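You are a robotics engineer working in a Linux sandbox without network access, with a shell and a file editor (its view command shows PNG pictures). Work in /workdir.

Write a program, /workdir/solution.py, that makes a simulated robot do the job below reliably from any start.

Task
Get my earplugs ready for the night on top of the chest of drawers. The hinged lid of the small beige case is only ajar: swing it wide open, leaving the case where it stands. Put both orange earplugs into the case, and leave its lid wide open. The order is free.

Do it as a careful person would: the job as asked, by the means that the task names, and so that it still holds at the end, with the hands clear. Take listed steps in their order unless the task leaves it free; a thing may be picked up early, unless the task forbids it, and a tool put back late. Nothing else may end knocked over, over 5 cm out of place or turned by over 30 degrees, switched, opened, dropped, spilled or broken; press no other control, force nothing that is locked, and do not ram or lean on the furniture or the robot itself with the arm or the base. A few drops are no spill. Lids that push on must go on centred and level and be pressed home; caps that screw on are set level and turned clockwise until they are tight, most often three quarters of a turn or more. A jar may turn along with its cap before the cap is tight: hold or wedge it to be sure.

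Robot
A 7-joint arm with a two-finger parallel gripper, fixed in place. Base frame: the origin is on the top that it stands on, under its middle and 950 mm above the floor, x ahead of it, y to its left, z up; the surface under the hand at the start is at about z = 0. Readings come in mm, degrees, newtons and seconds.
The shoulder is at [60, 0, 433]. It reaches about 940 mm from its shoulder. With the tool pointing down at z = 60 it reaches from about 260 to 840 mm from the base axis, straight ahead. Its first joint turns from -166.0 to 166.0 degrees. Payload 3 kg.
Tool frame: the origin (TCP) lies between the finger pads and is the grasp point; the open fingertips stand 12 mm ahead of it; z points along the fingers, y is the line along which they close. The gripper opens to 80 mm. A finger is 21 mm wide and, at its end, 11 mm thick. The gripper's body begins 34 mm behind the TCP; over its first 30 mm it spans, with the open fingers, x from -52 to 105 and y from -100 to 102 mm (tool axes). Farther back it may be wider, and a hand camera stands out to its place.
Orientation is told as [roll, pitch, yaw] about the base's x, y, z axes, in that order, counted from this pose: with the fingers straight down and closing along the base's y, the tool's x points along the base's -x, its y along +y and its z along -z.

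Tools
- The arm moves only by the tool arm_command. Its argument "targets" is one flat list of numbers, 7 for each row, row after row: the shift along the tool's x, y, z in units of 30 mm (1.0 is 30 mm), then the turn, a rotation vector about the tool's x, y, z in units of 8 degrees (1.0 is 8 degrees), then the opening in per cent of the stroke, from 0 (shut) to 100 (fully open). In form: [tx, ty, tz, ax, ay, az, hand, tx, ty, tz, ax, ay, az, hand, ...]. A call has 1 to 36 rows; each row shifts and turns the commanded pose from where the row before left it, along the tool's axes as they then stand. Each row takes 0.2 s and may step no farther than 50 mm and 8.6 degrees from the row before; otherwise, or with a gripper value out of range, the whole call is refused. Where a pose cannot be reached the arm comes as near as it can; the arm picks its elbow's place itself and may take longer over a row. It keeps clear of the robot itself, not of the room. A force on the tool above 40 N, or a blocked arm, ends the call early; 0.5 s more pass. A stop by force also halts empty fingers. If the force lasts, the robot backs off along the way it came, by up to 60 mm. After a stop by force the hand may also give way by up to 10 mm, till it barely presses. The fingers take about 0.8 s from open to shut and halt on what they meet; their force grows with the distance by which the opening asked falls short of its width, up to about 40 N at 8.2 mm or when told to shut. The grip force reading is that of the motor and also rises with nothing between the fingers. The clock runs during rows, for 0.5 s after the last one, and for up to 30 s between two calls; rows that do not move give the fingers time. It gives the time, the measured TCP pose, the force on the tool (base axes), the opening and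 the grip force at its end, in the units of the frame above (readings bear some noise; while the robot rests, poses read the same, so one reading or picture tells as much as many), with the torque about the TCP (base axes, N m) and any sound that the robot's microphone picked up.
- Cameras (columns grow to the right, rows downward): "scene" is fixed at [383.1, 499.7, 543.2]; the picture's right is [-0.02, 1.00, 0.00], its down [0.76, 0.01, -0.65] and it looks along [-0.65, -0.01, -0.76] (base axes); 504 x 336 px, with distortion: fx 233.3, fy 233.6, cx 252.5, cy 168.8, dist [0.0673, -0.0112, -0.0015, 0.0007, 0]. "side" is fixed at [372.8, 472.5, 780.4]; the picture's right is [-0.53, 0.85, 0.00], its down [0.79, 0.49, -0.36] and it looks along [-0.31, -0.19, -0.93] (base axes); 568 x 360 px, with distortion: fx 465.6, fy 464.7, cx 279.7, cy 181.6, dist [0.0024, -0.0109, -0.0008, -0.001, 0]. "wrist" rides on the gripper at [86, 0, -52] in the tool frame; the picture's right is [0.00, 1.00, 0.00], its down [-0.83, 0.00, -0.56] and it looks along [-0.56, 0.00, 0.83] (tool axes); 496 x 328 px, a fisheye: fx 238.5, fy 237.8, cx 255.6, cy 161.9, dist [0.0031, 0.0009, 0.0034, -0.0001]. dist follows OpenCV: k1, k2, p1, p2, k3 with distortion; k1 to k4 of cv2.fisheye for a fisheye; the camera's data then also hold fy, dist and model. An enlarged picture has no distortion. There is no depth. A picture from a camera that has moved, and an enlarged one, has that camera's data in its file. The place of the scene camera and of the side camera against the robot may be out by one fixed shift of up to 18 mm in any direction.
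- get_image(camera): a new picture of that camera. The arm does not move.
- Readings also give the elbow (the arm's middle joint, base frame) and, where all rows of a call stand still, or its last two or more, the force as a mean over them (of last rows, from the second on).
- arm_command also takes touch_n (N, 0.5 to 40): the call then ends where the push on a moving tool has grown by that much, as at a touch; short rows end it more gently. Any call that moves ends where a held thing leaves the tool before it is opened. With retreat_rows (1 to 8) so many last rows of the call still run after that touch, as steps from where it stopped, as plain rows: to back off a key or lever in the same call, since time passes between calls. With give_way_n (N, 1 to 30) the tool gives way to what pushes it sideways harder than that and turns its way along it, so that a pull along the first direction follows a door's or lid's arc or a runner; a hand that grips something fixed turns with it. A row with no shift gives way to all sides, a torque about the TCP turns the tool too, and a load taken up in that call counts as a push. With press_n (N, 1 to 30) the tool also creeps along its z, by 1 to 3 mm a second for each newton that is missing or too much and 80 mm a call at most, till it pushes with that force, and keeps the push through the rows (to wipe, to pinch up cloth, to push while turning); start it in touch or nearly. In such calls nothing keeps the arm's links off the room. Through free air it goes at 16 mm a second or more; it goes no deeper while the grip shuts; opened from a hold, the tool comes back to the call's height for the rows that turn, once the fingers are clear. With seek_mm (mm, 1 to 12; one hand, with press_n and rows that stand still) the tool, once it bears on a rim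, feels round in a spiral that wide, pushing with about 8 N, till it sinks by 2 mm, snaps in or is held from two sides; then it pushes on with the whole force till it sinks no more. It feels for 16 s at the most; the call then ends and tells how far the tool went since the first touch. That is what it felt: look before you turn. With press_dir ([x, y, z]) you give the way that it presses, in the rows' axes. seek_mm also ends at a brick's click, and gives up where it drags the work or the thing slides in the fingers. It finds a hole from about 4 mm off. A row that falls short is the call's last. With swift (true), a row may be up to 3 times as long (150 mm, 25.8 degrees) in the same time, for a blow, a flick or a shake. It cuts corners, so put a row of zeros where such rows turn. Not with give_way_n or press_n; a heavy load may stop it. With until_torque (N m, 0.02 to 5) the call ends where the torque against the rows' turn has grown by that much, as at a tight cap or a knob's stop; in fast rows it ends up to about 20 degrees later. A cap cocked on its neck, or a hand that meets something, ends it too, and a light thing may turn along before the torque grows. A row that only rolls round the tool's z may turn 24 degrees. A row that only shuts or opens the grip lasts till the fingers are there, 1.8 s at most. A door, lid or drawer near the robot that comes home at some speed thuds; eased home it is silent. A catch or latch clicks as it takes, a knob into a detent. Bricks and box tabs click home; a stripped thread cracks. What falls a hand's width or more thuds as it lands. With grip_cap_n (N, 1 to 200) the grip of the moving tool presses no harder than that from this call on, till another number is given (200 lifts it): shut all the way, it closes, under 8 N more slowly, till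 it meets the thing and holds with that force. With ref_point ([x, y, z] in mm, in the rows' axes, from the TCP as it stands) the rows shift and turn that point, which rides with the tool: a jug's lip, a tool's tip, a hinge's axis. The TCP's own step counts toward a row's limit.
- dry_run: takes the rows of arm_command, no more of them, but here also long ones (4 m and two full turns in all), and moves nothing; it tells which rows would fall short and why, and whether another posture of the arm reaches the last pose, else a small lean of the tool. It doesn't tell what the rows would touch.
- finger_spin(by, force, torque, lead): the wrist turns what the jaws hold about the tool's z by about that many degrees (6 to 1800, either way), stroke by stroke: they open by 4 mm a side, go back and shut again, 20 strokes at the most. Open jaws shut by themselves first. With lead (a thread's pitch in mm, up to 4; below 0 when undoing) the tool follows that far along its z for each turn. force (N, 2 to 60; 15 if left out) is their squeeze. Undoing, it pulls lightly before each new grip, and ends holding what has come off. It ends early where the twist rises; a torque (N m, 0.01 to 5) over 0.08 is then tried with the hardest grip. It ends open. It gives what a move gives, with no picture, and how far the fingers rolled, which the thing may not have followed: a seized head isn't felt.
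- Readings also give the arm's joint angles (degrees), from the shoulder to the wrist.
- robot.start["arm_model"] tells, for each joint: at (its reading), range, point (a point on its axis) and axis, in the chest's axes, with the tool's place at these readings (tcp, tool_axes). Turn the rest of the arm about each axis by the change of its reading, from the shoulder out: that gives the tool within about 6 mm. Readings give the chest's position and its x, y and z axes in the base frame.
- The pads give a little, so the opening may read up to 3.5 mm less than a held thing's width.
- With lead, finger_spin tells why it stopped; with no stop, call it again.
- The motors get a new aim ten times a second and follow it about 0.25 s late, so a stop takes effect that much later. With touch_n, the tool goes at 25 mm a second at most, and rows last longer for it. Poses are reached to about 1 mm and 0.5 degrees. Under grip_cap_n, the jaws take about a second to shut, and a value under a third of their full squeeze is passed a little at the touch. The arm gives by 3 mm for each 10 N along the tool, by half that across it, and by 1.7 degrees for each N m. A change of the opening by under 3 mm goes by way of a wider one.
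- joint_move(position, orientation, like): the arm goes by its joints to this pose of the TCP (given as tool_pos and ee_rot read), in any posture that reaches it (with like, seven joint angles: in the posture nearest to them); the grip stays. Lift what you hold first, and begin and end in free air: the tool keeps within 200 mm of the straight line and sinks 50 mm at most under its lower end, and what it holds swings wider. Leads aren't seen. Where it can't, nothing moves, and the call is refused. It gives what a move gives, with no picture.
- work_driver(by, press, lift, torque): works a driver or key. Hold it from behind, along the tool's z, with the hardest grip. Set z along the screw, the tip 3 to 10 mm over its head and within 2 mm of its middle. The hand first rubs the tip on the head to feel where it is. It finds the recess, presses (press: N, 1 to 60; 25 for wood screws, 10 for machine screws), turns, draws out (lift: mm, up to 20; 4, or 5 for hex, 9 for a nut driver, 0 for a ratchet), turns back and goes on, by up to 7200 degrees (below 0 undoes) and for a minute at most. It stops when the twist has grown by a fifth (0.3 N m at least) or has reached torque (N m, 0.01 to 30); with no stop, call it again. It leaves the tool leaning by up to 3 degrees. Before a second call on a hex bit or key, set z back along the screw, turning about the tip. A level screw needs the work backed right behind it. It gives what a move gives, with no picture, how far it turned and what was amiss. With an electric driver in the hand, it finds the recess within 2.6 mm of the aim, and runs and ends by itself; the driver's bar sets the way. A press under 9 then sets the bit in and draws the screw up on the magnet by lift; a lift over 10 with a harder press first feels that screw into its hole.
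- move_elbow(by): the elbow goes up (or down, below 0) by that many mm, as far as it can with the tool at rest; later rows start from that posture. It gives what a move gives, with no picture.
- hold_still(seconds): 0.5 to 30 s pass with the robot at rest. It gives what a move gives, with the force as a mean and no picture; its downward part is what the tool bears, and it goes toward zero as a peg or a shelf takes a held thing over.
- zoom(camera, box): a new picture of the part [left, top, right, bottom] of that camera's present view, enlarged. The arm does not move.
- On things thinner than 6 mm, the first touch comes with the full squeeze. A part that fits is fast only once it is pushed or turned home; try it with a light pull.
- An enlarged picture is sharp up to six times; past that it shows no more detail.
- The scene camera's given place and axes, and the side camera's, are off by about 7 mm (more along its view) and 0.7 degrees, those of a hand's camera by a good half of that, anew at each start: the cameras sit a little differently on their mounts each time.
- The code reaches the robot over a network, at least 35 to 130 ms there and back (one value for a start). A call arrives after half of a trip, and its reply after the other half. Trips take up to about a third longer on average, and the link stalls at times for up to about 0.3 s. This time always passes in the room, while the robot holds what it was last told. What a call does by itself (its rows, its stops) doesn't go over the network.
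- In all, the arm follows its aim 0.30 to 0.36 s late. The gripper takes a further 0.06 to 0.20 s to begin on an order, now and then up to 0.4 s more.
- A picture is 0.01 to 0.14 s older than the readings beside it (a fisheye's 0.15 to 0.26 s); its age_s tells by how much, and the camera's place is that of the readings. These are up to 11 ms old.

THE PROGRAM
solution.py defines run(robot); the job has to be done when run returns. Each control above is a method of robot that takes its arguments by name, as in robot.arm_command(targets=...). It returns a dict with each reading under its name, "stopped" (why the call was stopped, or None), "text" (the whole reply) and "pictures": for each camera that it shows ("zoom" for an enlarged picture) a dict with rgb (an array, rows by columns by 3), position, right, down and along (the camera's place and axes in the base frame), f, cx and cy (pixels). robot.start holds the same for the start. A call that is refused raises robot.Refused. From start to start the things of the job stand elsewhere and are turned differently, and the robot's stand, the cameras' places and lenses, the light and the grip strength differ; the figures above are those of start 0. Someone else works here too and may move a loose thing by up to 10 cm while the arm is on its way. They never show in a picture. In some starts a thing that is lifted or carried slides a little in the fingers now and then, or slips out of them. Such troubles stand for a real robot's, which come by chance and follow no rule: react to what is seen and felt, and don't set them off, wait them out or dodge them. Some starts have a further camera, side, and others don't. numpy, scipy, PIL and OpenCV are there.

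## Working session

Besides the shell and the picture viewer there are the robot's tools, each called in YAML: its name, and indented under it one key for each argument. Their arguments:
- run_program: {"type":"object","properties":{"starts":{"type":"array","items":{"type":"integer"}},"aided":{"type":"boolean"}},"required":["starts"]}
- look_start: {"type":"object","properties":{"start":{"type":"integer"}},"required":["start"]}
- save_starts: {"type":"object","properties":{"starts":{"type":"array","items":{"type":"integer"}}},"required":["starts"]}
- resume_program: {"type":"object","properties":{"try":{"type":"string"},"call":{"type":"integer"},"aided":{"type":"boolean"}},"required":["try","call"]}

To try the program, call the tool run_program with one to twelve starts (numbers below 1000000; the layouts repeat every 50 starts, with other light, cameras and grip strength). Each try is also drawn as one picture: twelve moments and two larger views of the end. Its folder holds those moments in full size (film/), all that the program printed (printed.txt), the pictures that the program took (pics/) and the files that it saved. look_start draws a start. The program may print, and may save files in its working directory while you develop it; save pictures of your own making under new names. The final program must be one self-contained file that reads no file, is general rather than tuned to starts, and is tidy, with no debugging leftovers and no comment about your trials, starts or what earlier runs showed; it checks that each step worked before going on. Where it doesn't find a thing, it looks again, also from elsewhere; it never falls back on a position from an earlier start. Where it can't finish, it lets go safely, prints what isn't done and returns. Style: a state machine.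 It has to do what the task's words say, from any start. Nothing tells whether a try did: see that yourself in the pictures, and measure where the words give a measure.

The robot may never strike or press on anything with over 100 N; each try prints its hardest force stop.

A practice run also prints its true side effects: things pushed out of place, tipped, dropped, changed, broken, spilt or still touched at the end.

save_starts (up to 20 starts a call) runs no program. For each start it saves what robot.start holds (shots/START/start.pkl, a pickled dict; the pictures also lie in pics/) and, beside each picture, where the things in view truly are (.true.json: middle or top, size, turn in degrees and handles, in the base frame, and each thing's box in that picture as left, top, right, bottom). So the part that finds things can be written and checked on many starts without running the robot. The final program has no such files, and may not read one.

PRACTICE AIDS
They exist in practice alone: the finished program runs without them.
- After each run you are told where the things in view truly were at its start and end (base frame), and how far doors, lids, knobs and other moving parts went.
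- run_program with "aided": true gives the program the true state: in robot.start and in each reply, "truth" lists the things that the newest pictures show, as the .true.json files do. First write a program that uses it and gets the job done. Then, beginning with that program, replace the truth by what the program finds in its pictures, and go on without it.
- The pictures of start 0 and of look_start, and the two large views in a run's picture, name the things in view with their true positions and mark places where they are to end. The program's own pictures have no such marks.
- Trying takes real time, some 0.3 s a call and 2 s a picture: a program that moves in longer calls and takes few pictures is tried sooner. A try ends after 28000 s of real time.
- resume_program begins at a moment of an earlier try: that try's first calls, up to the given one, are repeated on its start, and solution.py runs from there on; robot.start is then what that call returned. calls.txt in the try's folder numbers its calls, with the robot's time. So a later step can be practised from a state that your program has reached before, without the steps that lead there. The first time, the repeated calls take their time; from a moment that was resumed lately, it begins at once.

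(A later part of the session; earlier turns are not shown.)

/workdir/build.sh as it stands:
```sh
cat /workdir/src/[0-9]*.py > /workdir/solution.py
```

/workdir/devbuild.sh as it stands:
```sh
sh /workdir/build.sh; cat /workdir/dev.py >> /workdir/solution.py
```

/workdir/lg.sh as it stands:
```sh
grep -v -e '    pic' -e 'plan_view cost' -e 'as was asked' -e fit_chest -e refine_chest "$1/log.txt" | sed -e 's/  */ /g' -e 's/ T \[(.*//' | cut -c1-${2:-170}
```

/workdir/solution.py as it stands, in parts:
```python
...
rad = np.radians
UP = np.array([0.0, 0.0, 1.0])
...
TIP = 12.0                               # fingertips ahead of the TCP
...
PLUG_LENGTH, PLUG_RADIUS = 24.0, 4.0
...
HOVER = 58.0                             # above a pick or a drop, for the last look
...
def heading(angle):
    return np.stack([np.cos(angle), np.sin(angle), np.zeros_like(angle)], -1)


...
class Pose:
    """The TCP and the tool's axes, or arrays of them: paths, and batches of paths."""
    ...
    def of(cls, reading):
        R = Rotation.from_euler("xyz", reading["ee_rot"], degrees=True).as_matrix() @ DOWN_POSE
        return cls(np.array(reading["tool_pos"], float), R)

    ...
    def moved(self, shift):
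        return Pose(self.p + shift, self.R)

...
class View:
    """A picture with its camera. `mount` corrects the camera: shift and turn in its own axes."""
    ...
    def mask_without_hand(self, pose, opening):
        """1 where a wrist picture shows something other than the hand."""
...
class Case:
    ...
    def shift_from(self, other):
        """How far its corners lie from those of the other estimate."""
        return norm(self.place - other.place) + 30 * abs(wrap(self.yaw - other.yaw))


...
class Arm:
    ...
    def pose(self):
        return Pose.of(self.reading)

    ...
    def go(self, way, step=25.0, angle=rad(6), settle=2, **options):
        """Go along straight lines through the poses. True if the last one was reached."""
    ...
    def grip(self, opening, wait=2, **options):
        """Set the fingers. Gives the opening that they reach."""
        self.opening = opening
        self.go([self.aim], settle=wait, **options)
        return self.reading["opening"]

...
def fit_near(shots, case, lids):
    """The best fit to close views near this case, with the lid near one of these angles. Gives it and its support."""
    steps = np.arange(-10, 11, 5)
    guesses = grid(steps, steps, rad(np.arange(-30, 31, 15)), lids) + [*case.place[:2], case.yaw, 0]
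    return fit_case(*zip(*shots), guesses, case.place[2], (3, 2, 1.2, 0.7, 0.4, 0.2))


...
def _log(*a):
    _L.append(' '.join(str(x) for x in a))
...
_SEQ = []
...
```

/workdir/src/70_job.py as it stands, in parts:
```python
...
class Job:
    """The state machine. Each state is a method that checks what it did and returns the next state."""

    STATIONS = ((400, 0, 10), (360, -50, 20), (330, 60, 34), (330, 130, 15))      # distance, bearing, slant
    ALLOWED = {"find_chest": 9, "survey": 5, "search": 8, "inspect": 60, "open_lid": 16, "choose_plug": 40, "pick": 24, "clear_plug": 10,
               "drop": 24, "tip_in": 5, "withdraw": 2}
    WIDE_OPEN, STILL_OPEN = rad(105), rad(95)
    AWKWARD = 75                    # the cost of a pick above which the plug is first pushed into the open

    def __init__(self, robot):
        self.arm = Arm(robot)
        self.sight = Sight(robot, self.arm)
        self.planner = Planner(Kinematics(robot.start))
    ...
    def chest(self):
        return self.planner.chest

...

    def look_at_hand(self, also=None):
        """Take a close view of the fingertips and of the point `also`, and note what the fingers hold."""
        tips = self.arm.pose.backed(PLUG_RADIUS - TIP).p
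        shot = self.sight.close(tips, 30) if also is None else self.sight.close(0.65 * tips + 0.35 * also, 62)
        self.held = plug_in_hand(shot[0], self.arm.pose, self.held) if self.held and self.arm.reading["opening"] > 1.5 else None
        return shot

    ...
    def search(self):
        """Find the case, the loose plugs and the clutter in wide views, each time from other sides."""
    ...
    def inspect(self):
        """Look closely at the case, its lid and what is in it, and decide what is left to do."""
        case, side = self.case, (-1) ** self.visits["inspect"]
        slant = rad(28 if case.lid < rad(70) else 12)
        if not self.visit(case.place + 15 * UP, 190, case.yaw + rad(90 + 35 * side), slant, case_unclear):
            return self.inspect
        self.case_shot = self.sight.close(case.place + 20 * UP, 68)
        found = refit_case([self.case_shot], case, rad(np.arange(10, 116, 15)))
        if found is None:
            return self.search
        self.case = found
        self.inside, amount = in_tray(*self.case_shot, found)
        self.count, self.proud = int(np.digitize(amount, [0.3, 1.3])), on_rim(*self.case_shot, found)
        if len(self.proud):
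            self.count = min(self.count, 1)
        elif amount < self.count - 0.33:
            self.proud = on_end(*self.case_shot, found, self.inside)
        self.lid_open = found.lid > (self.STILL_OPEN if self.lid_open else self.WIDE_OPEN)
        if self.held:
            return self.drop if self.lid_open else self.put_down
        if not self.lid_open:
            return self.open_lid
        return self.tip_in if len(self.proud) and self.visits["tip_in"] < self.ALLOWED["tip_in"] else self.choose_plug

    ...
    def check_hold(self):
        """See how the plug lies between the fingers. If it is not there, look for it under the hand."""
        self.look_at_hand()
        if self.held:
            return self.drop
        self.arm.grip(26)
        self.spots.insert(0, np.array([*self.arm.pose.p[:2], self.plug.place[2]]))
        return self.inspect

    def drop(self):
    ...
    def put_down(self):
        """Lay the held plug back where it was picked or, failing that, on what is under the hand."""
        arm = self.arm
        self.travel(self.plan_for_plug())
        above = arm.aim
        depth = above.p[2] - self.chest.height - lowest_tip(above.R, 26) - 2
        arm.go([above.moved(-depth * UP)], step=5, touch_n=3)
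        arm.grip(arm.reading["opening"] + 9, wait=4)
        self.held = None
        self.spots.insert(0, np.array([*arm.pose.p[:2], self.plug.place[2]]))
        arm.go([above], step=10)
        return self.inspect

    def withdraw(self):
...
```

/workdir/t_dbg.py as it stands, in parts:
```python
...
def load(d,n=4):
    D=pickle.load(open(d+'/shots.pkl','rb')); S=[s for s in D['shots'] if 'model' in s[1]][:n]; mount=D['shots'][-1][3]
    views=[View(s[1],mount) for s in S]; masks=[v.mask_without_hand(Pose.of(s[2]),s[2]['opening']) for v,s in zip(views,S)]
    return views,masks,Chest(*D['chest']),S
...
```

run_program:
  starts: [243,212,233,204,241,218,1017]

```text
start 243: the program ran to its end; ended at 39 s after 16 calls; force stops 0; side effects: none; picture: runs/037_start243/film.png
truly, at the start (base frame, mm): earplug case lid middle [573.0, 98.0, 178.0], turned to 29.6 degrees (shut 0.0, open 115.0); beige earplug case middle [569.0, 100.0, 158.0], turned -116.0 degrees; orange earplug middle [360.0, 0.0, 154.0], turned -90.0 degrees; black usb charger middle [290.0, 160.0, 163.0], turned 0.0 degrees
truly, at the end (base frame, mm): earplug case lid middle [573.0, 98.0, 178.0], turned to 29.6 degrees (shut 0.0, open 115.0); orange earplug middle [420.0, -100.0, 154.0], turned -90.0 degrees; beige earplug case middle [569.0, 100.0, 158.0], turned -116.0 degrees; orange earplug middle [360.0, 0.0, 154.0], turned -90.0 degrees; black usb charger middle [290.0, 160.0, 163.0], turned 0.0 degrees; face cloth middle [819.0, 21.0, 153.0]; top chest drawer middle [600.0, 54.0, 10.0], slid to 0.0 (shut 0.0, open 343.0)
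truly, parts that move: earplug case lid turns from 0 (shut) to 115 (open) degrees: 29.6 at the start, 29.6 to 29.6 on the way, 29.6 at the end; top chest drawer slides from 0 (shut) to 343 (open) mm: 0 at the start, 0 to 0 on the way, 0 at the end
Done: both earplugs lie in the case and its lid is wide open.
fit_chest [ 576.  -216.   184.8] -90.0 (8.3s)
fit_chest [ 588.  -228.   159.8] -90.0 (11.5s)
white_balance [ 5.4  0.  -3.1] (0.0s)
calibrate [ 0.9 -2.7 -3.3] [-0.1 -0.4 -0.2] z 149.2 n 1588 (5.5s)
refine_chest [ 500.  -238.   149.2] -90.1 con 0.76 (2.8s)

start 212: the program ran to its end; ended at 53 s after 19 calls; force stops 0; side effects: none; picture: runs/037_start212/film.png
truly, at the start (base frame, mm): earplug case lid middle [484.0, 141.0, 178.0], turned to 29.6 degrees (shut 0.0, open 115.0); orange earplug middle [420.0, -100.0, 154.0], turned -90.0 degrees; beige earplug case middle [484.0, 145.0, 158.0], turned -176.0 degrees; orange earplug middle [360.0, 0.0, 154.0], turned -90.0 degrees; black usb charger middle [290.0, 160.0, 163.0], turned 0.0 degrees
truly, at the end (base frame, mm): earplug case lid middle [484.0, 141.0, 178.0], turned to 29.6 degrees (shut 0.0, open 115.0); orange earplug middle [420.0, -100.0, 154.0], turned -90.0 degrees; beige earplug case middle [484.0, 145.0, 158.0], turned -176.0 degrees; orange earplug middle [360.0, 0.0, 154.0], turned -90.0 degrees; black usb charger middle [290.0, 160.0, 163.0], turned 0.0 degrees; face cloth middle [819.0, 21.0, 153.0]; top chest drawer middle [600.0, 54.0, 10.0], slid to 0.0 (shut 0.0, open 343.0)
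truly, parts that move: earplug case lid turns from 0 (shut) to 115 (open) degrees: 29.6 at the start, 29.6 to 29.6 on the way, 29.6 at the end; top chest drawer slides from 0 (shut) to 343 (open) mm: 0 at the start, 0 to 0 on the way, 0 at the end
Done: both earplugs lie in the case and its lid is wide open.
fit_chest [ 648.  -408.    51.4] -90.0 (8.6s)
fit_chest [ 588.  -240.   151.4] -90.0 (11.1s)
fit_chest [ 588.  -240.   151.4] -90.0 (10.5s)
white_balance [-5.3  0.   5.6] (0.0s)
calibrate [-1.7 -3.  -3.3] [-0.2  0.2 -0.2] z 149.7 n 1452 (6.6s)
refine_chest [ 500.  -236.   149.7] -90.1 con 0.70 (3.5s)

start 233: the program ran to its end; ended at 57 s after 19 calls; force stops 0; side effects: none; picture: runs/037_start233/film.png
truly, at the start (base frame, mm): earplug case lid middle [622.0, 178.0, 178.0], turned to 29.6 degrees (shut 0.0, open 115.0); orange earplug middle [420.0, -100.0, 154.0], turned -90.0 degrees; beige earplug case middle [618.0, 176.0, 158.0], turned -66.0 degrees; orange earplug middle [360.0, 0.0, 154.0], turned -90.0 degrees; black usb charger middle [290.0, 160.0, 163.0], turned 0.0 degrees
truly, at the end (base frame, mm): earplug case lid middle [622.0, 178.0, 178.0], turned to 29.6 degrees (shut 0.0, open 115.0); orange earplug middle [420.0, -100.0, 154.0], turned -90.0 degrees; beige earplug case middle [618.0, 176.0, 158.0], turned -66.0 degrees; orange earplug middle [360.0, 0.0, 154.0], turned -90.0 degrees; black usb charger middle [290.0, 160.0, 163.0], turned 0.0 degrees; face cloth middle [819.0, 21.0, 153.0]; top chest drawer middle [600.0, 54.0, 10.0], slid to 0.0 (shut 0.0, open 343.0)
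truly, parts that move: earplug case lid turns from 0 (shut) to 115 (open) degrees: 29.6 at the start, 29.6 to 29.6 on the way, 29.6 at the end; top chest drawer slides from 0 (shut) to 343 (open) mm: 0 at the start, 0 to 0 on the way, 0 at the end
Done: both earplugs lie in the case and its lid is wide open.
fit_chest [ 648.  -372.    61.8] -90.0 (9.2s)
fit_chest [ 588.  -240.   136.8] -90.0 (10.7s)
fit_chest [ 588.  -240.   136.8] -90.0 (13.7s)
white_balance [ 1.1  0.  -0. ] (0.0s)
calibrate [ 2.3 -0.3 -4.9] [ 0.1 -0.4  0.2] z 149.6 n 1310 (5.9s)
refine_chest [ 500.  -237.   149.6] -89.9 con 0.70 (4.6s)

start 204: the program ran to its end; ended at 36 s after 19 calls; force stops 0; side effects: none; picture: runs/037_start204/film.png
truly, at the start (base frame, mm): earplug case lid middle [252.0, 503.0, 28.0], turned to 29.6 degrees (shut 0.0, open 115.0); orange earplug middle [198.0, 481.0, 4.0], turned 135.0 degrees; beige earplug case middle [252.0, 507.0, 8.0], turned 172.0 degrees; orange earplug middle [311.0, 453.0, 4.0], turned 135.0 degrees; black usb charger middle [474.0, 389.0, 13.0], turned -135.0 degrees
truly, at the end (base frame, mm): earplug case lid middle [252.0, 503.0, 28.0], turned to 29.6 degrees (shut 0.0, open 115.0); orange earplug middle [198.0, 481.0, 4.0], turned 135.0 degrees; beige earplug case middle [252.0, 507.0, 8.0], turned 172.0 degrees; orange earplug middle [311.0, 453.0, 4.0], turned 135.0 degrees; black usb charger middle [474.0, 389.0, 13.0], turned -135.0 degrees; top chest drawer middle [180.0, 244.0, -140.0], slid to 0.0 (shut 0.0, open 343.0)
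truly, parts that move: earplug case lid turns from 0 (shut) to 115 (open) degrees: 29.6 at the start, 29.6 to 29.6 on the way, 29.6 at the end; top chest drawer slides from 0 (shut) to 343 (open) mm: 0 at the start, 0 to 0 on the way, 0 at the end
Done: both earplugs lie in the case and its lid is wide open.
fit_chest [407.  580.4  70. ] 111.0 (4.4s)
fit_chest [-17.  441.2  20. ] 135.0 (3.9s)
fit_chest [-25.5 466.7  -5. ] 135.0 (5.7s)
white_balance [-1.2  0.   1.9] (0.0s)
calibrate [ 0.2  4.6 -0.1] [-0.4 -0.4  0. ] z 0.3 n 1623 (6.7s)
refine_chest [102.3 580.3   0.3] 134.9 con 0.65 (3.3s)

start 241: the program ran to its end; ended at 35 s after 19 calls; force stops 0; side effects: none; picture: runs/037_start241/film.png
truly, at the start (base frame, mm): earplug case lid middle [443.0, -27.0, 28.0], turned to 29.6 degrees (shut 0.0, open 115.0); orange earplug middle [380.0, 200.0, 4.0], turned 90.0 degrees; beige earplug case middle [439.0, -25.0, 8.0], turned -114.0 degrees; orange earplug middle [440.0, 100.0, 4.0], turned 90.0 degrees; black usb charger middle [510.0, -60.0, 13.0], turned 180.0 degrees; microfibre cloth middle [842.0, 120.0, -147.0]; lid middle [1060.0, 188.0, 60.0], turned 0.0 degrees
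truly, at the end (base frame, mm): earplug case lid middle [443.0, -27.0, 28.0], turned to 29.6 degrees (shut 0.0, open 115.0); orange earplug middle [380.0, 200.0, 4.0], turned 90.0 degrees; beige earplug case middle [439.0, -25.0, 8.0], turned -114.0 degrees; orange earplug middle [440.0, 100.0, 4.0], turned 90.0 degrees; black usb charger middle [510.0, -60.0, 13.0], turned 180.0 degrees
truly, parts that move: earplug case lid turns from 0 (shut) to 115 (open) degrees: 29.6 at the start, 29.6 to 29.6 on the way, 29.6 at the end; top chest drawer slides from 0 (shut) to 343 (open) mm: 0 at the start, 0 to 0 on the way, 0 at the end
Done: both earplugs lie in the case and its lid is wide open.
fit_chest [592.1 210.   70. ] 81.0 (3.5s)
fit_chest [216. 348.  -5.] 90.0 (4.4s)
fit_chest [216. 348.  -5.] 90.0 (5.6s)
white_balance [-1.4  0.   1.9] (0.0s)
calibrate [-1.5  4.6 -0.5] [ 0.6 -0.6  0.4] z -0.7 n 1268 (5.8s)
refine_chest [499.9 338.   -0.7] 90.0 con 0.49 (2.7s)

start 218: the program ran to its end; ended at 51 s after 19 calls; force stops 0; side effects: none; picture: runs/037_start218/film.png
truly, at the start (base frame, mm): earplug case lid middle [385.0, 375.0, 28.0], turned to 29.6 degrees (shut 0.0, open 115.0); orange earplug middle [198.0, 481.0, 4.0], turned 135.0 degrees; beige earplug case middle [383.0, 379.0, 8.0], turned -153.0 degrees; orange earplug middle [311.0, 453.0, 4.0], turned 135.0 degrees; black usb charger middle [474.0, 389.0, 13.0], turned -135.0 degrees
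truly, at the end (base frame, mm): earplug case lid middle [385.0, 375.0, 28.0], turned to 29.6 degrees (shut 0.0, open 115.0); orange earplug middle [198.0, 481.0, 4.0], turned 135.0 degrees; beige earplug case middle [383.0, 379.0, 8.0], turned -153.0 degrees; orange earplug middle [311.0, 453.0, 4.0], turned 135.0 degrees; black usb charger middle [474.0, 389.0, 13.0], turned -135.0 degrees
truly, parts that move: earplug case lid turns from 0 (shut) to 115 (open) degrees: 29.6 at the start, 29.6 to 29.6 on the way, 29.6 at the end
Done: both earplugs lie in the case and its lid is wide open.
fit_chest [353.4 764.9 -30. ] 129.0 (7.6s)
fit_chest [-17.  475.2  -5. ] 135.0 (9.3s)
fit_chest [-17.  475.2  -5. ] 135.0 (11.1s)
white_balance [-0.4  0.  -0.6] (0.0s)
calibrate [-0.3 -2.7 -7. ] [ 0.4  0.  -0.5] z -0.4 n 1253 (5.1s)
refine_chest [101.4 580.8  -0.4] 134.8 con 0.63 (2.9s)

start 1017: the program ran to its end; ended at 28 s after 16 calls; force stops 0; side effects: none; picture: runs/037_start1017/film.png
truly, at the start (base frame, mm): earplug case lid middle [364.0, 412.0, 28.0], turned to 29.6 degrees (shut 0.0, open 115.0); orange earplug middle [198.0, 481.0, 4.0], turned 135.0 degrees; beige earplug case middle [367.0, 415.0, 8.0], turned 133.0 degrees; orange earplug middle [311.0, 453.0, 4.0], turned 135.0 degrees; black usb charger middle [474.0, 389.0, 13.0], turned -135.0 degrees
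truly, at the end (base frame, mm): earplug case lid middle [364.0, 412.0, 28.0], turned to 29.6 degrees (shut 0.0, open 115.0); orange earplug middle [198.0, 481.0, 4.0], turned 135.0 degrees; beige earplug case middle [367.0, 415.0, 8.0], turned 133.0 degrees; orange earplug middle [311.0, 453.0, 4.0], turned 135.0 degrees; black usb charger middle [474.0, 389.0, 13.0], turned -135.0 degrees
truly, parts that move: earplug case lid turns from 0 (shut) to 115 (open) degrees: 29.6 at the start, 29.6 to 29.6 on the way, 29.6 at the end
Done: both earplugs lie in the case and its lid is wide open.
fit_chest [-33.9 475.2  -5. ] 135.0 (5.0s)
fit_chest [-33.9 492.1 -30. ] 135.0 (5.0s)
white_balance [ 9.5  0.  -3.5] (0.0s)
calibrate [ 4.1  0.6 -0.2] [ 0.4 -0.2 -0.2] z -0.1 n 1395 (6.7s)
refine_chest [101.5 580.9  -0.1] 134.9 con 0.60 (3.5s)
```

```bash
cd /workdir; grep -h -A3 '^inspect' runs/03[01]_start*/log.txt | grep 'fit_case' | sed 's/.*lid \([0-9.]*\).* sup \([-0-9.]*\).*/\2/' | sort -n | awk '{a[NR]=$1} END{print NR,a[1],a[2],a[3],a[4],a[5],a[int(NR/10)],a[int(NR/2)],a[NR]}'
cat > t_moved.py <<'E'
import pickle,glob,re,sys
from solution import *
np.set_printoptions(precision=2,suppress=True,linewidth=190)
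rng=np.random.default_rng(int(sys.argv[1])); res={}
for d in sorted(glob.glob('runs/030_start*'))[int(sys.argv[1])::2]:
    D=pickle.load(open(d+'/shots.pkl','rb')); S={s[0]:s for s in D['shots']}; state=None; z=D['chest'][0][2]; L=open(d+'/log.txt').read().split('\n')
    for k,l in enumerate(L):
        if l and l[0]!=' ': state=l.split()[0]
        m=re.match(r'\s+pic (\d+)',l)
        if not m or state not in('inspect','open_lid','drop') or rng.random()>.6: continue
        s=S[int(m[1])]; T=s[4]; c,ld=T['beige earplug case'][0],T['earplug case lid'][0]
        true=Case(np.array([*c['centre'][:2],z]),rad(c['yaw']),rad(ld['now'])); v=View(s[1],s[3]); shot=(v,v.mask_without_hand(Pose.of(s[2]),s[2]['opening']))
        dist=rng.uniform(12,60); wrong=Case(true.place+dist*heading(rng.uniform(0,6.3)),true.yaw+rng.normal()*.15,true.lid)
        f,sup=fit_near([shot],wrong,rad(np.arange(10,116,15)) if state=='inspect' else [true.lid])
        res.setdefault(state,[]).append((dist,f.shift_from(true)+25*abs(f.lid-true.lid),f.shift_from(wrong),sup))
for k,a in res.items():
    a=np.array(a); bad=a[a[:,1]>6]; print(k,len(a),'recovered',len(a)-len(bad),'false sup',np.sort(bad[:,3])[::-1][:10]); 
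    print('   stayed',a[a[:,2]<9].round(2).tolist())
E
sh build.sh; export OMP_NUM_THREADS=1; (python t_moved.py 0 > a.txt & python t_moved.py 1 > b.txt; wait); cat a.txt b.txt
```

```text
118 -0.16 0.30 0.31 0.31 0.32 0.40 0.71 1.21
open_lid 12 recovered 3 false sup [ 0.   -0.02 -0.11 -0.11 -0.23 -0.41 -0.6  -0.68 -0.82]
   stayed []
drop 9 recovered 5 false sup [ 0.   -0.23 -0.3  -0.46]
   stayed []
inspect 18 recovered 2 false sup [ 0.58  0.13  0.11  0.01 -0.   -0.08 -0.11 -0.22 -0.25 -0.28]
   stayed []
inspect 22 recovered 4 false sup [ 0.4   0.36  0.32  0.28  0.06  0.   -0.01 -0.02 -0.03 -0.03]
   stayed []
open_lid 7 recovered 2 false sup [-0.02 -0.04 -0.06 -0.17 -0.75]
   stayed []
drop 5 recovered 2 false sup [-0.12 -0.21 -0.45]
   stayed []
```

```bash
cd /workdir; cat > t_x.py <<'E'
import glob,re,numpy as np
pat=re.compile(r'fit_case (\d)v \[\s*([-\d.]+)\s+([-\d.]+)\s+[-\d.]+\s*\] yaw ([-\d.]+) lid ([-\d.]+).* sup ([-\d.]+)')
A=[];B=[]
for f in sorted(glob.glob('runs/0[23]*/log.txt')):
    state=None;last=None;prev=None
    for l in open(f):
        if l[0]!=' ':
            if l.split()[0]=='search': last=None
            prev,state=state,l.split()[0]
        m=pat.search(l)
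        if not m: continue
        x=np.array(m.groups()[1:],float)
        if state=='search':
            if last is None or x[4]>last[4]: last=x
        elif state=='inspect' and last is not None:
            s=np.hypot(*(x-last)[:2])+30*abs(np.radians((x[2]-last[2]+180)%360-180))
            (A if prev=='search' else B).append((round(s,1),f[5:-8],prev,last[3],last[4],x[4])); last=x
for n,a in (('after search',A),('other',B)):
    a.sort(reverse=True); print(n,len(a),'median',a[len(a)//2][0]); [print('  ',*r) for r in a[:9]]
print([r for r in A if r[3]>60])
E
python t_x.py
```

```text
after search 52 median 1.7
   11.6 030_start113 search 46.3 0.18 -0.16
   4.5 022_start29 search 33.0 0.8 0.64
   4.0 020_start42 search 27.2 0.75 0.72
   3.9 028_start42 search 27.8 0.76 0.71
   3.8 028_start5 search 29.3 0.76 0.72
   3.2 030_start102 search 29.8 0.63 0.6
   2.8 025_start5 search 29.6 0.77 0.75
   2.6 031_start8027 search 29.5 0.54 0.77
   2.5 030_start119 search 30.9 0.6 0.61
other 258 median 1.3
   20.6 025_start3 open_lid 87.1 0.51 0.6
   13.4 022_start48 drop 113.2 0.49 0.6
   11.5 030_start103 open_lid 90.8 0.31 0.42
   10.6 022_start48 open_lid 92.4 0.26 0.35
   9.3 025_start48 open_lid 53.7 0.46 0.62
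   5.9 022_start48 open_lid 100.1 0.35 0.49
   5.4 020_start3 open_lid 101.6 0.5 0.46
   5.3 022_start4 drop 114.7 0.77 0.62
   5.0 030_start103 open_lid 29.1 0.47 0.45
[]
```

```bash
cd /workdir; python - <<'E'
def sub(f,a,b):
    s=open(f).read(); assert s.count(a)==1,(f,a,s.count(a)); open(f,'w').write(s.replace(a,b))
sub('src/70_job.py',"""        if found is None:
            return self.search
        self.case = found
""","""        if found is None or found.shift_from(case) > 8:
            return self.search
        self.case = found
""")
sub('src/70_job.py',"""            return self.drop if self.lid_open else self.put_down""","""            return self.check_hold if self.lid_open else self.put_down""")
sub('src/70_job.py',"""        self.look_at_hand()
        if self.held:
            return self.drop
        self.arm.grip(26)
        self.spots.insert(0, np.array([*self.arm.pose.p[:2], self.plug.place[2]]))
        return self.inspect
""","""        self.look_at_hand()
        if self.held:
            return self.drop
        self.let_go()
        return self.inspect
""")
sub('src/70_job.py',"""        arm.go([above.moved(-depth * UP)], step=5, touch_n=3)
        arm.grip(arm.reading["opening"] + 9, wait=4)
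        self.held = None
        self.spots.insert(0, np.array([*arm.pose.p[:2], self.plug.place[2]]))
        arm.go([above], step=10)
        return self.inspect
""","""        arm.go([above.moved(-depth * UP)], step=2, touch_n=3)
        self.let_go()
        return self.inspect
""")
sub('src/70_job.py',"""    def look_at_hand(self""","""    def let_go(self):
        \"\"\"Open the fingers, rise clear of the top, and note to look for a plug under the hand.\"\"\"
        arm = self.arm
        arm.grip(max(arm.reading["opening"], 2 * PLUG_RADIUS) + 9, wait=4)
        self.held = None
        self.spots.insert(0, np.array([*arm.pose.p[:2], self.plug.place[2]]))
        arm.go([arm.aim.moved(max(self.chest.height + TIP + HOVER - arm.aim.p[2], 0) * UP)], step=10)

    def look_at_hand(self""")
sub('src/70_job.py','"search": 8,','"search": 12,')
E
cat > inject.py <<'E'

_rng = None; _F = set()
def _once(key):
    if key in _F: _F.remove(key); _log('    INJECT', key); _SEQ.append('<' + key + '>'); return True
def _off(lo, hi): return _rng.uniform(lo, hi) * heading(np.array(_rng.uniform(0, 6.28)))
def _pre(name, act):
    f = getattr(Job, name)
    def g(self): act(self); return f(self)
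    g.__name__ = name; setattr(Job, name, g)
def _mv(s): s.case = Case(s.case.place + _off(15, 80), s.case.yaw + _rng.normal() * .2, s.case.lid)
_pre('open_lid', lambda s: _once('case1') and _mv(s))
_pre('pick', lambda s: _once('plug') and setattr(s, 'plug', replace(s.plug, place=s.plug.place + _off(15, 90))))
def _slip(s): s.arm.grip(25, wait=3); s.arm.grip(0, wait=5)
def _d(s):
    if _once('slip'): _slip(s)
    elif _once('case2'): _mv(s)
_pre('drop', _d)
_run = run
def run(robot):
    global _rng
    _rng = np.random.default_rng(int(abs(robot.start['tool_pos'][0]) * 10)); _F.update(FAULTS); _run(robot)
E
sh devbuild.sh; echo "FAULTS=['case1','plug','slip','case2']" >> solution.py; cat inject.py >> solution.py
```

```text
(no output)
```

run_program:
  starts: [5022,234,235,236,237,238,239,240]
  aided: true

```text
start 5022: the program ran to its end; ended at 420 s after 209 calls; force stops 0; side effects: none; picture: runs/038_start5022/film.png
truly, at the start (base frame, mm): earplug case lid middle [305.0, -308.0, 178.0], turned to 29.6 degrees (shut 0.0, open 115.0); orange earplug middle [226.0, -368.0, 154.0], turned -135.0 degrees; beige earplug case middle [303.0, -311.0, 158.0], turned -41.0 degrees; orange earplug middle [255.0, -255.0, 154.0], turned -135.0 degrees; black usb charger middle [318.0, -92.0, 163.0], turned -45.0 degrees
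truly, at the end (base frame, mm): earplug case lid middle [324.0, -284.0, 183.0], turned to 114.1 degrees (shut 0.0, open 115.0); orange earplug middle [292.0, -312.0, 159.0], turned -129.0 degrees; beige earplug case middle [302.0, -308.0, 158.0], turned -41.0 degrees; orange earplug middle [312.0, -314.0, 159.0], turned -107.0 degrees; black usb charger middle [318.0, -92.0, 163.0], turned -45.0 degrees
truly, parts that move: earplug case lid turns from 0 (shut) to 115 (open) degrees: 29.6 at the start, 29.3 to 114.1 on the way, 114.1 at the end; top chest drawer slides from 0 (shut) to 343 (open) mm: 0 at the start, 0 to 0 on the way, 0 at the end; second chest drawer slides from 0 (shut) to 343 (open) mm: 0 at the start, 0 to 0 on the way, 0 at the end
Done: both earplugs lie in the case and its lid is wide open.
F F V S i <case1> L i S i L i L i c <plug> P c P h <slip> D h i c P h <case2> D i S i h D i c P h D i c W
areas [0.95, 1.96] stops 0 travelfail 0

start 234: the program ran to its end; ended at 961 s after 422 calls; force stops 0; side effects: none; picture: runs/038_start234/film.png
truly, at the start (base frame, mm): earplug case lid middle [603.0, 92.0, 178.0], turned to 29.6 degrees (shut 0.0, open 115.0); orange earplug middle [420.0, -100.0, 154.0], turned -90.0 degrees; beige earplug case middle [601.0, 89.0, 158.0], turned -33.0 degrees; orange earplug middle [360.0, 0.0, 154.0], turned -90.0 degrees; black usb charger middle [290.0, 160.0, 163.0], turned 0.0 degrees
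truly, at the end (base frame, mm): earplug case lid middle [617.0, 118.0, 183.0], turned to 114.9 degrees (shut 0.0, open 115.0); orange earplug middle [599.0, 78.0, 159.0], turned -118.0 degrees; beige earplug case middle [599.0, 90.0, 158.0], turned -32.0 degrees; orange earplug middle [360.0, 0.0, 154.0], turned -90.0 degrees; top chest drawer middle [600.0, 54.0, 10.0], slid to 0.0 (shut 0.0, open 343.0); face cloth middle [819.0, 21.0, 153.0]; black usb charger middle [290.0, 160.0, 163.0], turned 0.0 degrees
truly, parts that move: earplug case lid turns from 0 (shut) to 115 (open) degrees: 29.6 at the start, 29.2 to 115 on the way, 114.9 at the end; top chest drawer slides from 0 (shut) to 343 (open) mm: 0 at the start, 0 to 0 on the way, 0 at the end; second chest drawer slides from 0 (shut) to 343 (open) mm: 0 at the start, 0 to 0 on the way, 0 at the end
Stopped because the step 'open_lid' keeps failing. Not done: the lid is not wide open; only 1 of the 2 earplugs were seen in the case.
F F V S i <case1> L i S i L i L i c <plug> P c P h <slip> D h i c c S i c P h <case2> D i S i S i h D i h D i L i L i L i L i L i L i L i L i L i L i L i L i L i
areas [0.95, 0.91, 0.95, 0.91, 0.94, 0.93, 0.94, 0.91, 0.97, 0.92, 0.93, 0.91, 0.94, 0.89] stops 0 travelfail 0

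start 235: the program ran to its end; ended at 819 s after 435 calls; force stops 0; side effects: earplug on the floor; picture: runs/038_start235/film.png
truly, at the start (base frame, mm): earplug case lid middle [115.0, 369.0, 28.0], turned to 29.6 degrees (shut 0.0, open 115.0); orange earplug middle [163.0, 445.0, 4.0], turned 135.0 degrees; beige earplug case middle [112.0, 371.0, 8.0], turned -113.0 degrees; orange earplug middle [276.0, 417.0, 4.0], turned 135.0 degrees; black usb charger middle [438.0, 354.0, 13.0], turned -135.0 degrees
truly, at the end (base frame, mm): earplug case lid middle [141.0, 356.0, 33.0], turned to 115.0 degrees (shut 0.0, open 115.0); orange earplug middle [260.0, 123.0, -946.0], turned 59.0 degrees; beige earplug case middle [111.0, 369.0, 8.0], turned -112.0 degrees; orange earplug middle [101.0, 362.0, 9.0], turned -168.0 degrees; top chest drawer middle [144.0, 209.0, -140.0], slid to 0.0 (shut 0.0, open 343.0); black usb charger middle [438.0, 354.0, 13.0], turned -135.0 degrees; face cloth middle [-34.0, 78.0, 3.0]
truly, parts that move: earplug case lid turns from 0 (shut) to 115 (open) degrees: 29.6 at the start, 29.6 to 115 on the way, 115 at the end; top chest drawer slides from 0 (shut) to 343 (open) mm: 0 at the start, 0 to 0 on the way, 0 at the end; second chest drawer slides from 0 (shut) to 343 (open) mm: 0 at the start, 0 to 0 on the way, 0 at the end
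Stopped because the step 'search' keeps failing. Not done: only 1 of the 2 earplugs were seen in the case.
F F V S i <case1> L i S i L i L i L i c <plug> P c P h <slip> D h i c c S i c P h <case2> D i S i h D h i c c P h D i c c S i c S i c S i c S i c c S i c S i c S i c S i c
areas [0.93, 1.01, 0.94, 0.98, 0.88, 1.02, 0.89, 1.02, 0.91] stops 1 travelfail 1

start 236: the program ran to its end; ended at 437 s after 231 calls; force stops 1, the hardest at 40 N; side effects: none; picture: runs/038_start236/film.png
truly, at the start (base frame, mm): earplug case lid middle [575.0, 103.0, 178.0], turned to 29.6 degrees (shut 0.0, open 115.0); orange earplug middle [420.0, -100.0, 154.0], turned -90.0 degrees; beige earplug case middle [577.0, 107.0, 158.0], turned 155.0 degrees; orange earplug middle [360.0, 0.0, 154.0], turned -90.0 degrees; black usb charger middle [290.0, 160.0, 163.0], turned 0.0 degrees
truly, at the end (base frame, mm): earplug case lid middle [562.0, 75.0, 183.0], turned to 114.4 degrees (shut 0.0, open 115.0); orange earplug middle [583.0, 111.0, 159.0], turned -132.0 degrees; beige earplug case middle [576.0, 105.0, 158.0], turned 155.0 degrees; orange earplug middle [569.0, 105.0, 159.0], turned 4.0 degrees; black usb charger middle [290.0, 160.0, 163.0], turned 0.0 degrees
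truly, parts that move: earplug case lid turns from 0 (shut) to 115 (open) degrees: 29.6 at the start, 29.5 to 114.5 on the way, 114.4 at the end; top chest drawer slides from 0 (shut) to 343 (open) mm: 0 at the start, 0 to 0 on the way, 0 at the end; second chest drawer slides from 0 (shut) to 343 (open) mm: 0 at the start, 0 to 0 on the way, 0 at the end
Done: both earplugs lie in the case and its lid is wide open.
F F V S i <case1> L i S i L i c <plug> P c P h <slip> D h i c c S i c P h <case2> D i S i h D i c P h D i c W
areas [1.01, 1.96] stops 1 travelfail 0

start 237: the program ran to its end; ended at 452 s after 242 calls; force stops 0; side effects: none; picture: runs/038_start237/film.png
truly, at the start (base frame, mm): earplug case lid middle [244.0, 349.0, 28.0], turned to 29.6 degrees (shut 0.0, open 115.0); orange earplug middle [198.0, 481.0, 4.0], turned 135.0 degrees; beige earplug case middle [246.0, 345.0, 8.0], turned 30.0 degrees; orange earplug middle [311.0, 453.0, 4.0], turned 135.0 degrees; black usb charger middle [474.0, 389.0, 13.0], turned -135.0 degrees
truly, at the end (base frame, mm): earplug case lid middle [228.0, 375.0, 33.0], turned to 111.2 degrees (shut 0.0, open 115.0); orange earplug middle [242.0, 357.0, 9.0], turned 111.0 degrees; beige earplug case middle [244.0, 347.0, 8.0], turned 30.0 degrees; orange earplug middle [253.0, 341.0, 9.0], turned -130.0 degrees; black usb charger middle [474.0, 389.0, 13.0], turned -135.0 degrees
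truly, parts that move: earplug case lid turns from 0 (shut) to 115 (open) degrees: 29.6 at the start, 29.4 to 111.2 on the way, 111.2 at the end; top chest drawer slides from 0 (shut) to 343 (open) mm: 0 at the start, 0 to 0 on the way, 0 at the end
Done: both earplugs lie in the case and its lid is wide open.
F F V S i <case1> L i S i L i L i c <plug> P c P h <slip> D h i c c S i c P h <case2> D i S i h D i h i c c P h D i c c W
areas [0.97, 1.0, 1.96] stops 1 travelfail 0

start 238: the program ran to its end; ended at 591 s after 289 calls; force stops 0; side effects: none; picture: runs/038_start238/film.png
truly, at the start (base frame, mm): earplug case lid middle [163.0, 373.0, 28.0], turned to 29.6 degrees (shut 0.0, open 115.0); orange earplug middle [198.0, 481.0, 4.0], turned 135.0 degrees; beige earplug case middle [163.0, 377.0, 8.0], turned 180.0 degrees; orange earplug middle [311.0, 453.0, 4.0], turned 135.0 degrees; face cloth middle [2.0, 113.0, 3.0]
truly, at the end (base frame, mm): earplug case lid middle [162.0, 342.0, 33.0], turned to 113.8 degrees (shut 0.0, open 115.0); orange earplug middle [162.0, 377.0, 9.0], turned -78.0 degrees; beige earplug case middle [163.0, 375.0, 8.0], turned 179.0 degrees; orange earplug middle [169.0, 365.0, 9.0], turned -78.0 degrees; black usb charger middle [474.0, 389.0, 13.0], turned -135.0 degrees
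truly, parts that move: earplug case lid turns from 0 (shut) to 115 (open) degrees: 29.6 at the start, 29.6 to 113.8 on the way, 113.8 at the end; top chest drawer slides from 0 (shut) to 343 (open) mm: 0 at the start, 0 to 0 on the way, 0 at the end
Done: both earplugs lie in the case and its lid is wide open.
F F V S i <case1> L i S i L i L i L i c <plug> P c P h <slip> D h i c c S i S i S i c P h <case2> D i S i h D i c P h D i c c c W
areas [0.9, 1.92] stops 0 travelfail 1

start 239: the program ran to its end; ended at 556 s after 270 calls; force stops 0; side effects: none; picture: runs/038_start239/film.png
truly, at the start (base frame, mm): earplug case lid middle [541.0, -327.0, 178.0], turned to 29.6 degrees (shut 0.0, open 115.0); orange earplug middle [226.0, -368.0, 154.0], turned -135.0 degrees; beige earplug case middle [540.0, -330.0, 158.0], turned -26.0 degrees; orange earplug middle [255.0, -255.0, 154.0], turned -135.0 degrees; black usb charger middle [318.0, -92.0, 163.0], turned -45.0 degrees
truly, at the end (base frame, mm): earplug case lid middle [555.0, -298.0, 183.0], turned to 115.0 degrees (shut 0.0, open 115.0); orange earplug middle [535.0, -336.0, 159.0], turned -129.0 degrees; beige earplug case middle [540.0, -327.0, 158.0], turned -26.0 degrees; orange earplug middle [533.0, -325.0, 159.0], turned 144.0 degrees; black usb charger middle [318.0, -92.0, 163.0], turned -45.0 degrees; face cloth middle [594.0, -564.0, 153.0]
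truly, parts that move: earplug case lid turns from 0 (shut) to 115 (open) degrees: 29.6 at the start, 29.5 to 115 on the way, 115 at the end; top chest drawer slides from 0 (shut) to 343 (open) mm: 0 at the start, 0 to 0 on the way, 0 at the end
Done: both earplugs lie in the case and its lid is wide open.
F F V S i <case1> L i S i L i c <plug> P c P h <slip> D h i c c S i c P h <case2> D i S i put_down i L i S i c P h D i c P h D i c W
areas [0.95, 1.82] stops 0 travelfail 1

start 240: the program ran to its end; ended at 409 s after 208 calls; force stops 0; side effects: none; picture: runs/038_start240/film.png
truly, at the start (base frame, mm): earplug case lid middle [312.0, 220.0, 28.0], turned to 29.6 degrees (shut 0.0, open 115.0); orange earplug middle [198.0, 481.0, 4.0], turned 135.0 degrees; beige earplug case middle [316.0, 221.0, 8.0], turned 107.0 degrees; orange earplug middle [311.0, 453.0, 4.0], turned 135.0 degrees; black usb charger middle [474.0, 389.0, 13.0], turned -135.0 degrees
truly, at the end (base frame, mm): earplug case lid middle [284.0, 211.0, 33.0], turned to 115.0 degrees (shut 0.0, open 115.0); orange earplug middle [312.0, 217.0, 9.0], turned 0.0 degrees; beige earplug case middle [316.0, 220.0, 8.0], turned 106.0 degrees; orange earplug middle [321.0, 224.0, 9.0], turned -15.0 degrees; black usb charger middle [474.0, 389.0, 13.0], turned -135.0 degrees
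truly, parts that move: earplug case lid turns from 0 (shut) to 115 (open) degrees: 29.6 at the start, 29.3 to 115 on the way, 115 at the end; top chest drawer slides from 0 (shut) to 343 (open) mm: 0 at the start, 0 to 0 on the way, 0 at the end; second chest drawer slides from 0 (shut) to 343 (open) mm: 0 at the start, 0 to 0 on the way, 0 at the end
Done: both earplugs lie in the case and its lid is wide open.
F F V S i <case1> L i S i L i L i c <plug> P c P h <slip> D h i c c P h <case2> D i S i h D i c P h D i c W
areas [0.91, 2.0] stops 0 travelfail 0
```

```bash
cd /workdir; sh lg.sh runs/038_start235 200 | sed -n '/INJECT case2/,$p' | head -48; grep -h -B3 -A3 'STOP' runs/038_start237/log.txt | grep -A4 -B3 -i 'held\|left' | cut -c1-250
```

```text
 INJECT case2
drop call 189 t 387.2
 plan_drop cost 16 op 17 lean 12 at [152.8 417.9 34. ] q [ 83. 28. -7. 143. -38. 14. -134.] spot [ 0. -6. 25.1] axis [-1. 0. -0.] (2.0s)
 plug_in_hand [[-0.8 0. 8.7] yaw -0 len 24.6] T [[0.5, 0.2, 9.1]] (0.0s)
 fit_case 1v [136.4 415.5 0.4] yaw -36.9 lid 85.8 ERR [-52.7 6.1 0.4] 75.1 -29.2 sup -0.41 (0.8s)
inspect call 192 t 392.3
 fit_case 1v [141.1 405.7 0.4] yaw -58.4 lid 15.1 ERR [-45.3 14.2 0.4] 53.6 -99.9 sup -0.58 (0.8s)
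search call 199 t 404.6
 fit_case 3v [110.6 369.1 0.4] yaw -112.7 lid 115.2 ERR [ 0. -0.5 0.4] -0.7 0.2 sup 0.90 (1.5s)
 plug_spots [[260.0, 393.0, 4.0], [238.0, 371.0, 4.0]] (0.6s)
inspect call 213 t 424.8
 fit_case 1v [110.1 368.7 0.4] yaw -111.9 lid 112.6 ERR [ 0.6 -0.8 0.4] 0.1 -2.4 sup 0.66 (1.0s)
 in_tray amount 0.00
check_hold call 219 t 437.9
 plug_in_hand [[3. 0. 8.7] yaw -0 len 24.6] T [[-1.0, 0.4, 13.3]] (0.0s)
drop call 221 t 440.1
 plan_drop cost 21 op 17 lean 12 at [103.9 374.4 34. ] q [112. 27. -23. 153. -8. 6. 31.] spot [ 0. -6. 25.1] axis [ 1. 0. -0.] (1.9s)
 STOP 222 joint_move the held thing left the tool; the commanded pose is now the measured one [155.3, 346.5, 187.9] [-0.5, 0.2, -0.5]
 TRAVEL FAILED [ 57. 5. 14. 156. 28. 33. 33.]
check_hold call 222 t 443.6
 grip 17.0 -> 17.0 0.0 [155. 346.7 187.5] [0.6, 0.4, 0.4]
inspect call 226 t 448.3
 fit_case 1v [110.4 368.9 0.4] yaw -112.8 lid 113.5 ERR [ 0.3 -0.6 0.4] -0.8 -1.5 sup 0.63 (1.1s)
 in_tray amount 0.00
choose_plug call 230 t 453.5
 plugs_around
choose_plug call 233 t 458.2
 plugs_around [[259.5 389.7 4.4] yaw 61 len 23.6]
pick call 236 t 461.2
 plan_drop cost 24 op 17 lean 12 at [103.3 371.9 34. ] q [ 74. 25. 4. 148. -58. 16. 68.] spot [-0. -6. 25.8] axis [-1. 0. -0.] (2.7s)
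 drop_costs [0. 0. 0. 0.] (2.7s)
 plan_pick cost 4 op 26 lean 0 at [259.5 389.7 12.4] q [ 63. 33. -0. 143. -0. 4. 2.] (0.5s)
 grip 26 -> 25.6 0.0 [259.6 389.4 70.2] [-0.5, -0.3, 0.2]
 plugs_around [[259.3 391.4 4.4] yaw 60 len 25.0]
 grip 0 -> 8.0 6.6 [259.9 390.6 12.8] [-0.1, 0.5, -0.2]
check_hold call 247 t 487.9
 plug_in_hand [[-0.8 0. 8.4] yaw -180 len 25.0] T [[-0.6, 0.1, 8.8]] (0.0s)
drop call 249 t 488.9
 plan_drop cost 20 op 17 lean 12 at [102.9 371.2 34. ] q [ 74. 25. 4. 149. -58. 16. 68.] spot [-0. -6. 25.4] axis [-1. -0. 0.] (2.8s)
 plug_in_hand [[0.6 0. 8.4] yaw -180 len 25.0] T [[-0.4, 0.4, 10.3]] (0.0s)
 fit_case 1v [108.7 368.9 0.4] yaw -112.9 lid 114.3 ERR [ 1. -2.1 0.4] -0.9 -0.7 sup 0.66 (0.8s)
 grip 17.0 -> 16.6 0.0 [101.8 372.1 34.4] [0.7, 0.2, 0.3]
inspect call 257 t 506.9
 fit_case 1v [109.9 368.7 0.4] yaw -112.2 lid 113.9 ERR [ 0.7 -0.9 0.4] -0.2 -1.1 sup 0.74 (1.0s)
 in_tray amount 0.93
choose_plug call 261 t 512.3
 plugs_around
choose_plug call 265 t 519.5
    pic 188
    plug_in_hand [[3.7 0.  8.9] yaw 0 len 25.2] T [[0.8, -0.3, 13.4]] (0.0s)
    fit_case 1v [242.7 346.7  -0.3] yaw 29.5 lid 111.4 ERR [-1.3  0.4 -0.3] -0.5 0.3 sup 0.99 (0.7s)
    STOP 189 arm_command stopped in row 13: the held thing left the tool; the commanded pose is now the measured one [248.9, 341.6, 43.7] [-0.7, 0.0, 0.3]
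inspect call 190 t 362.6
    plan_view cost 6 op 0 lean 19 at [228.9 353.5 121.1] q [ 62.  20.   2. 148. -61.  23. -32.] (0.3s)
    pic 196
--
```

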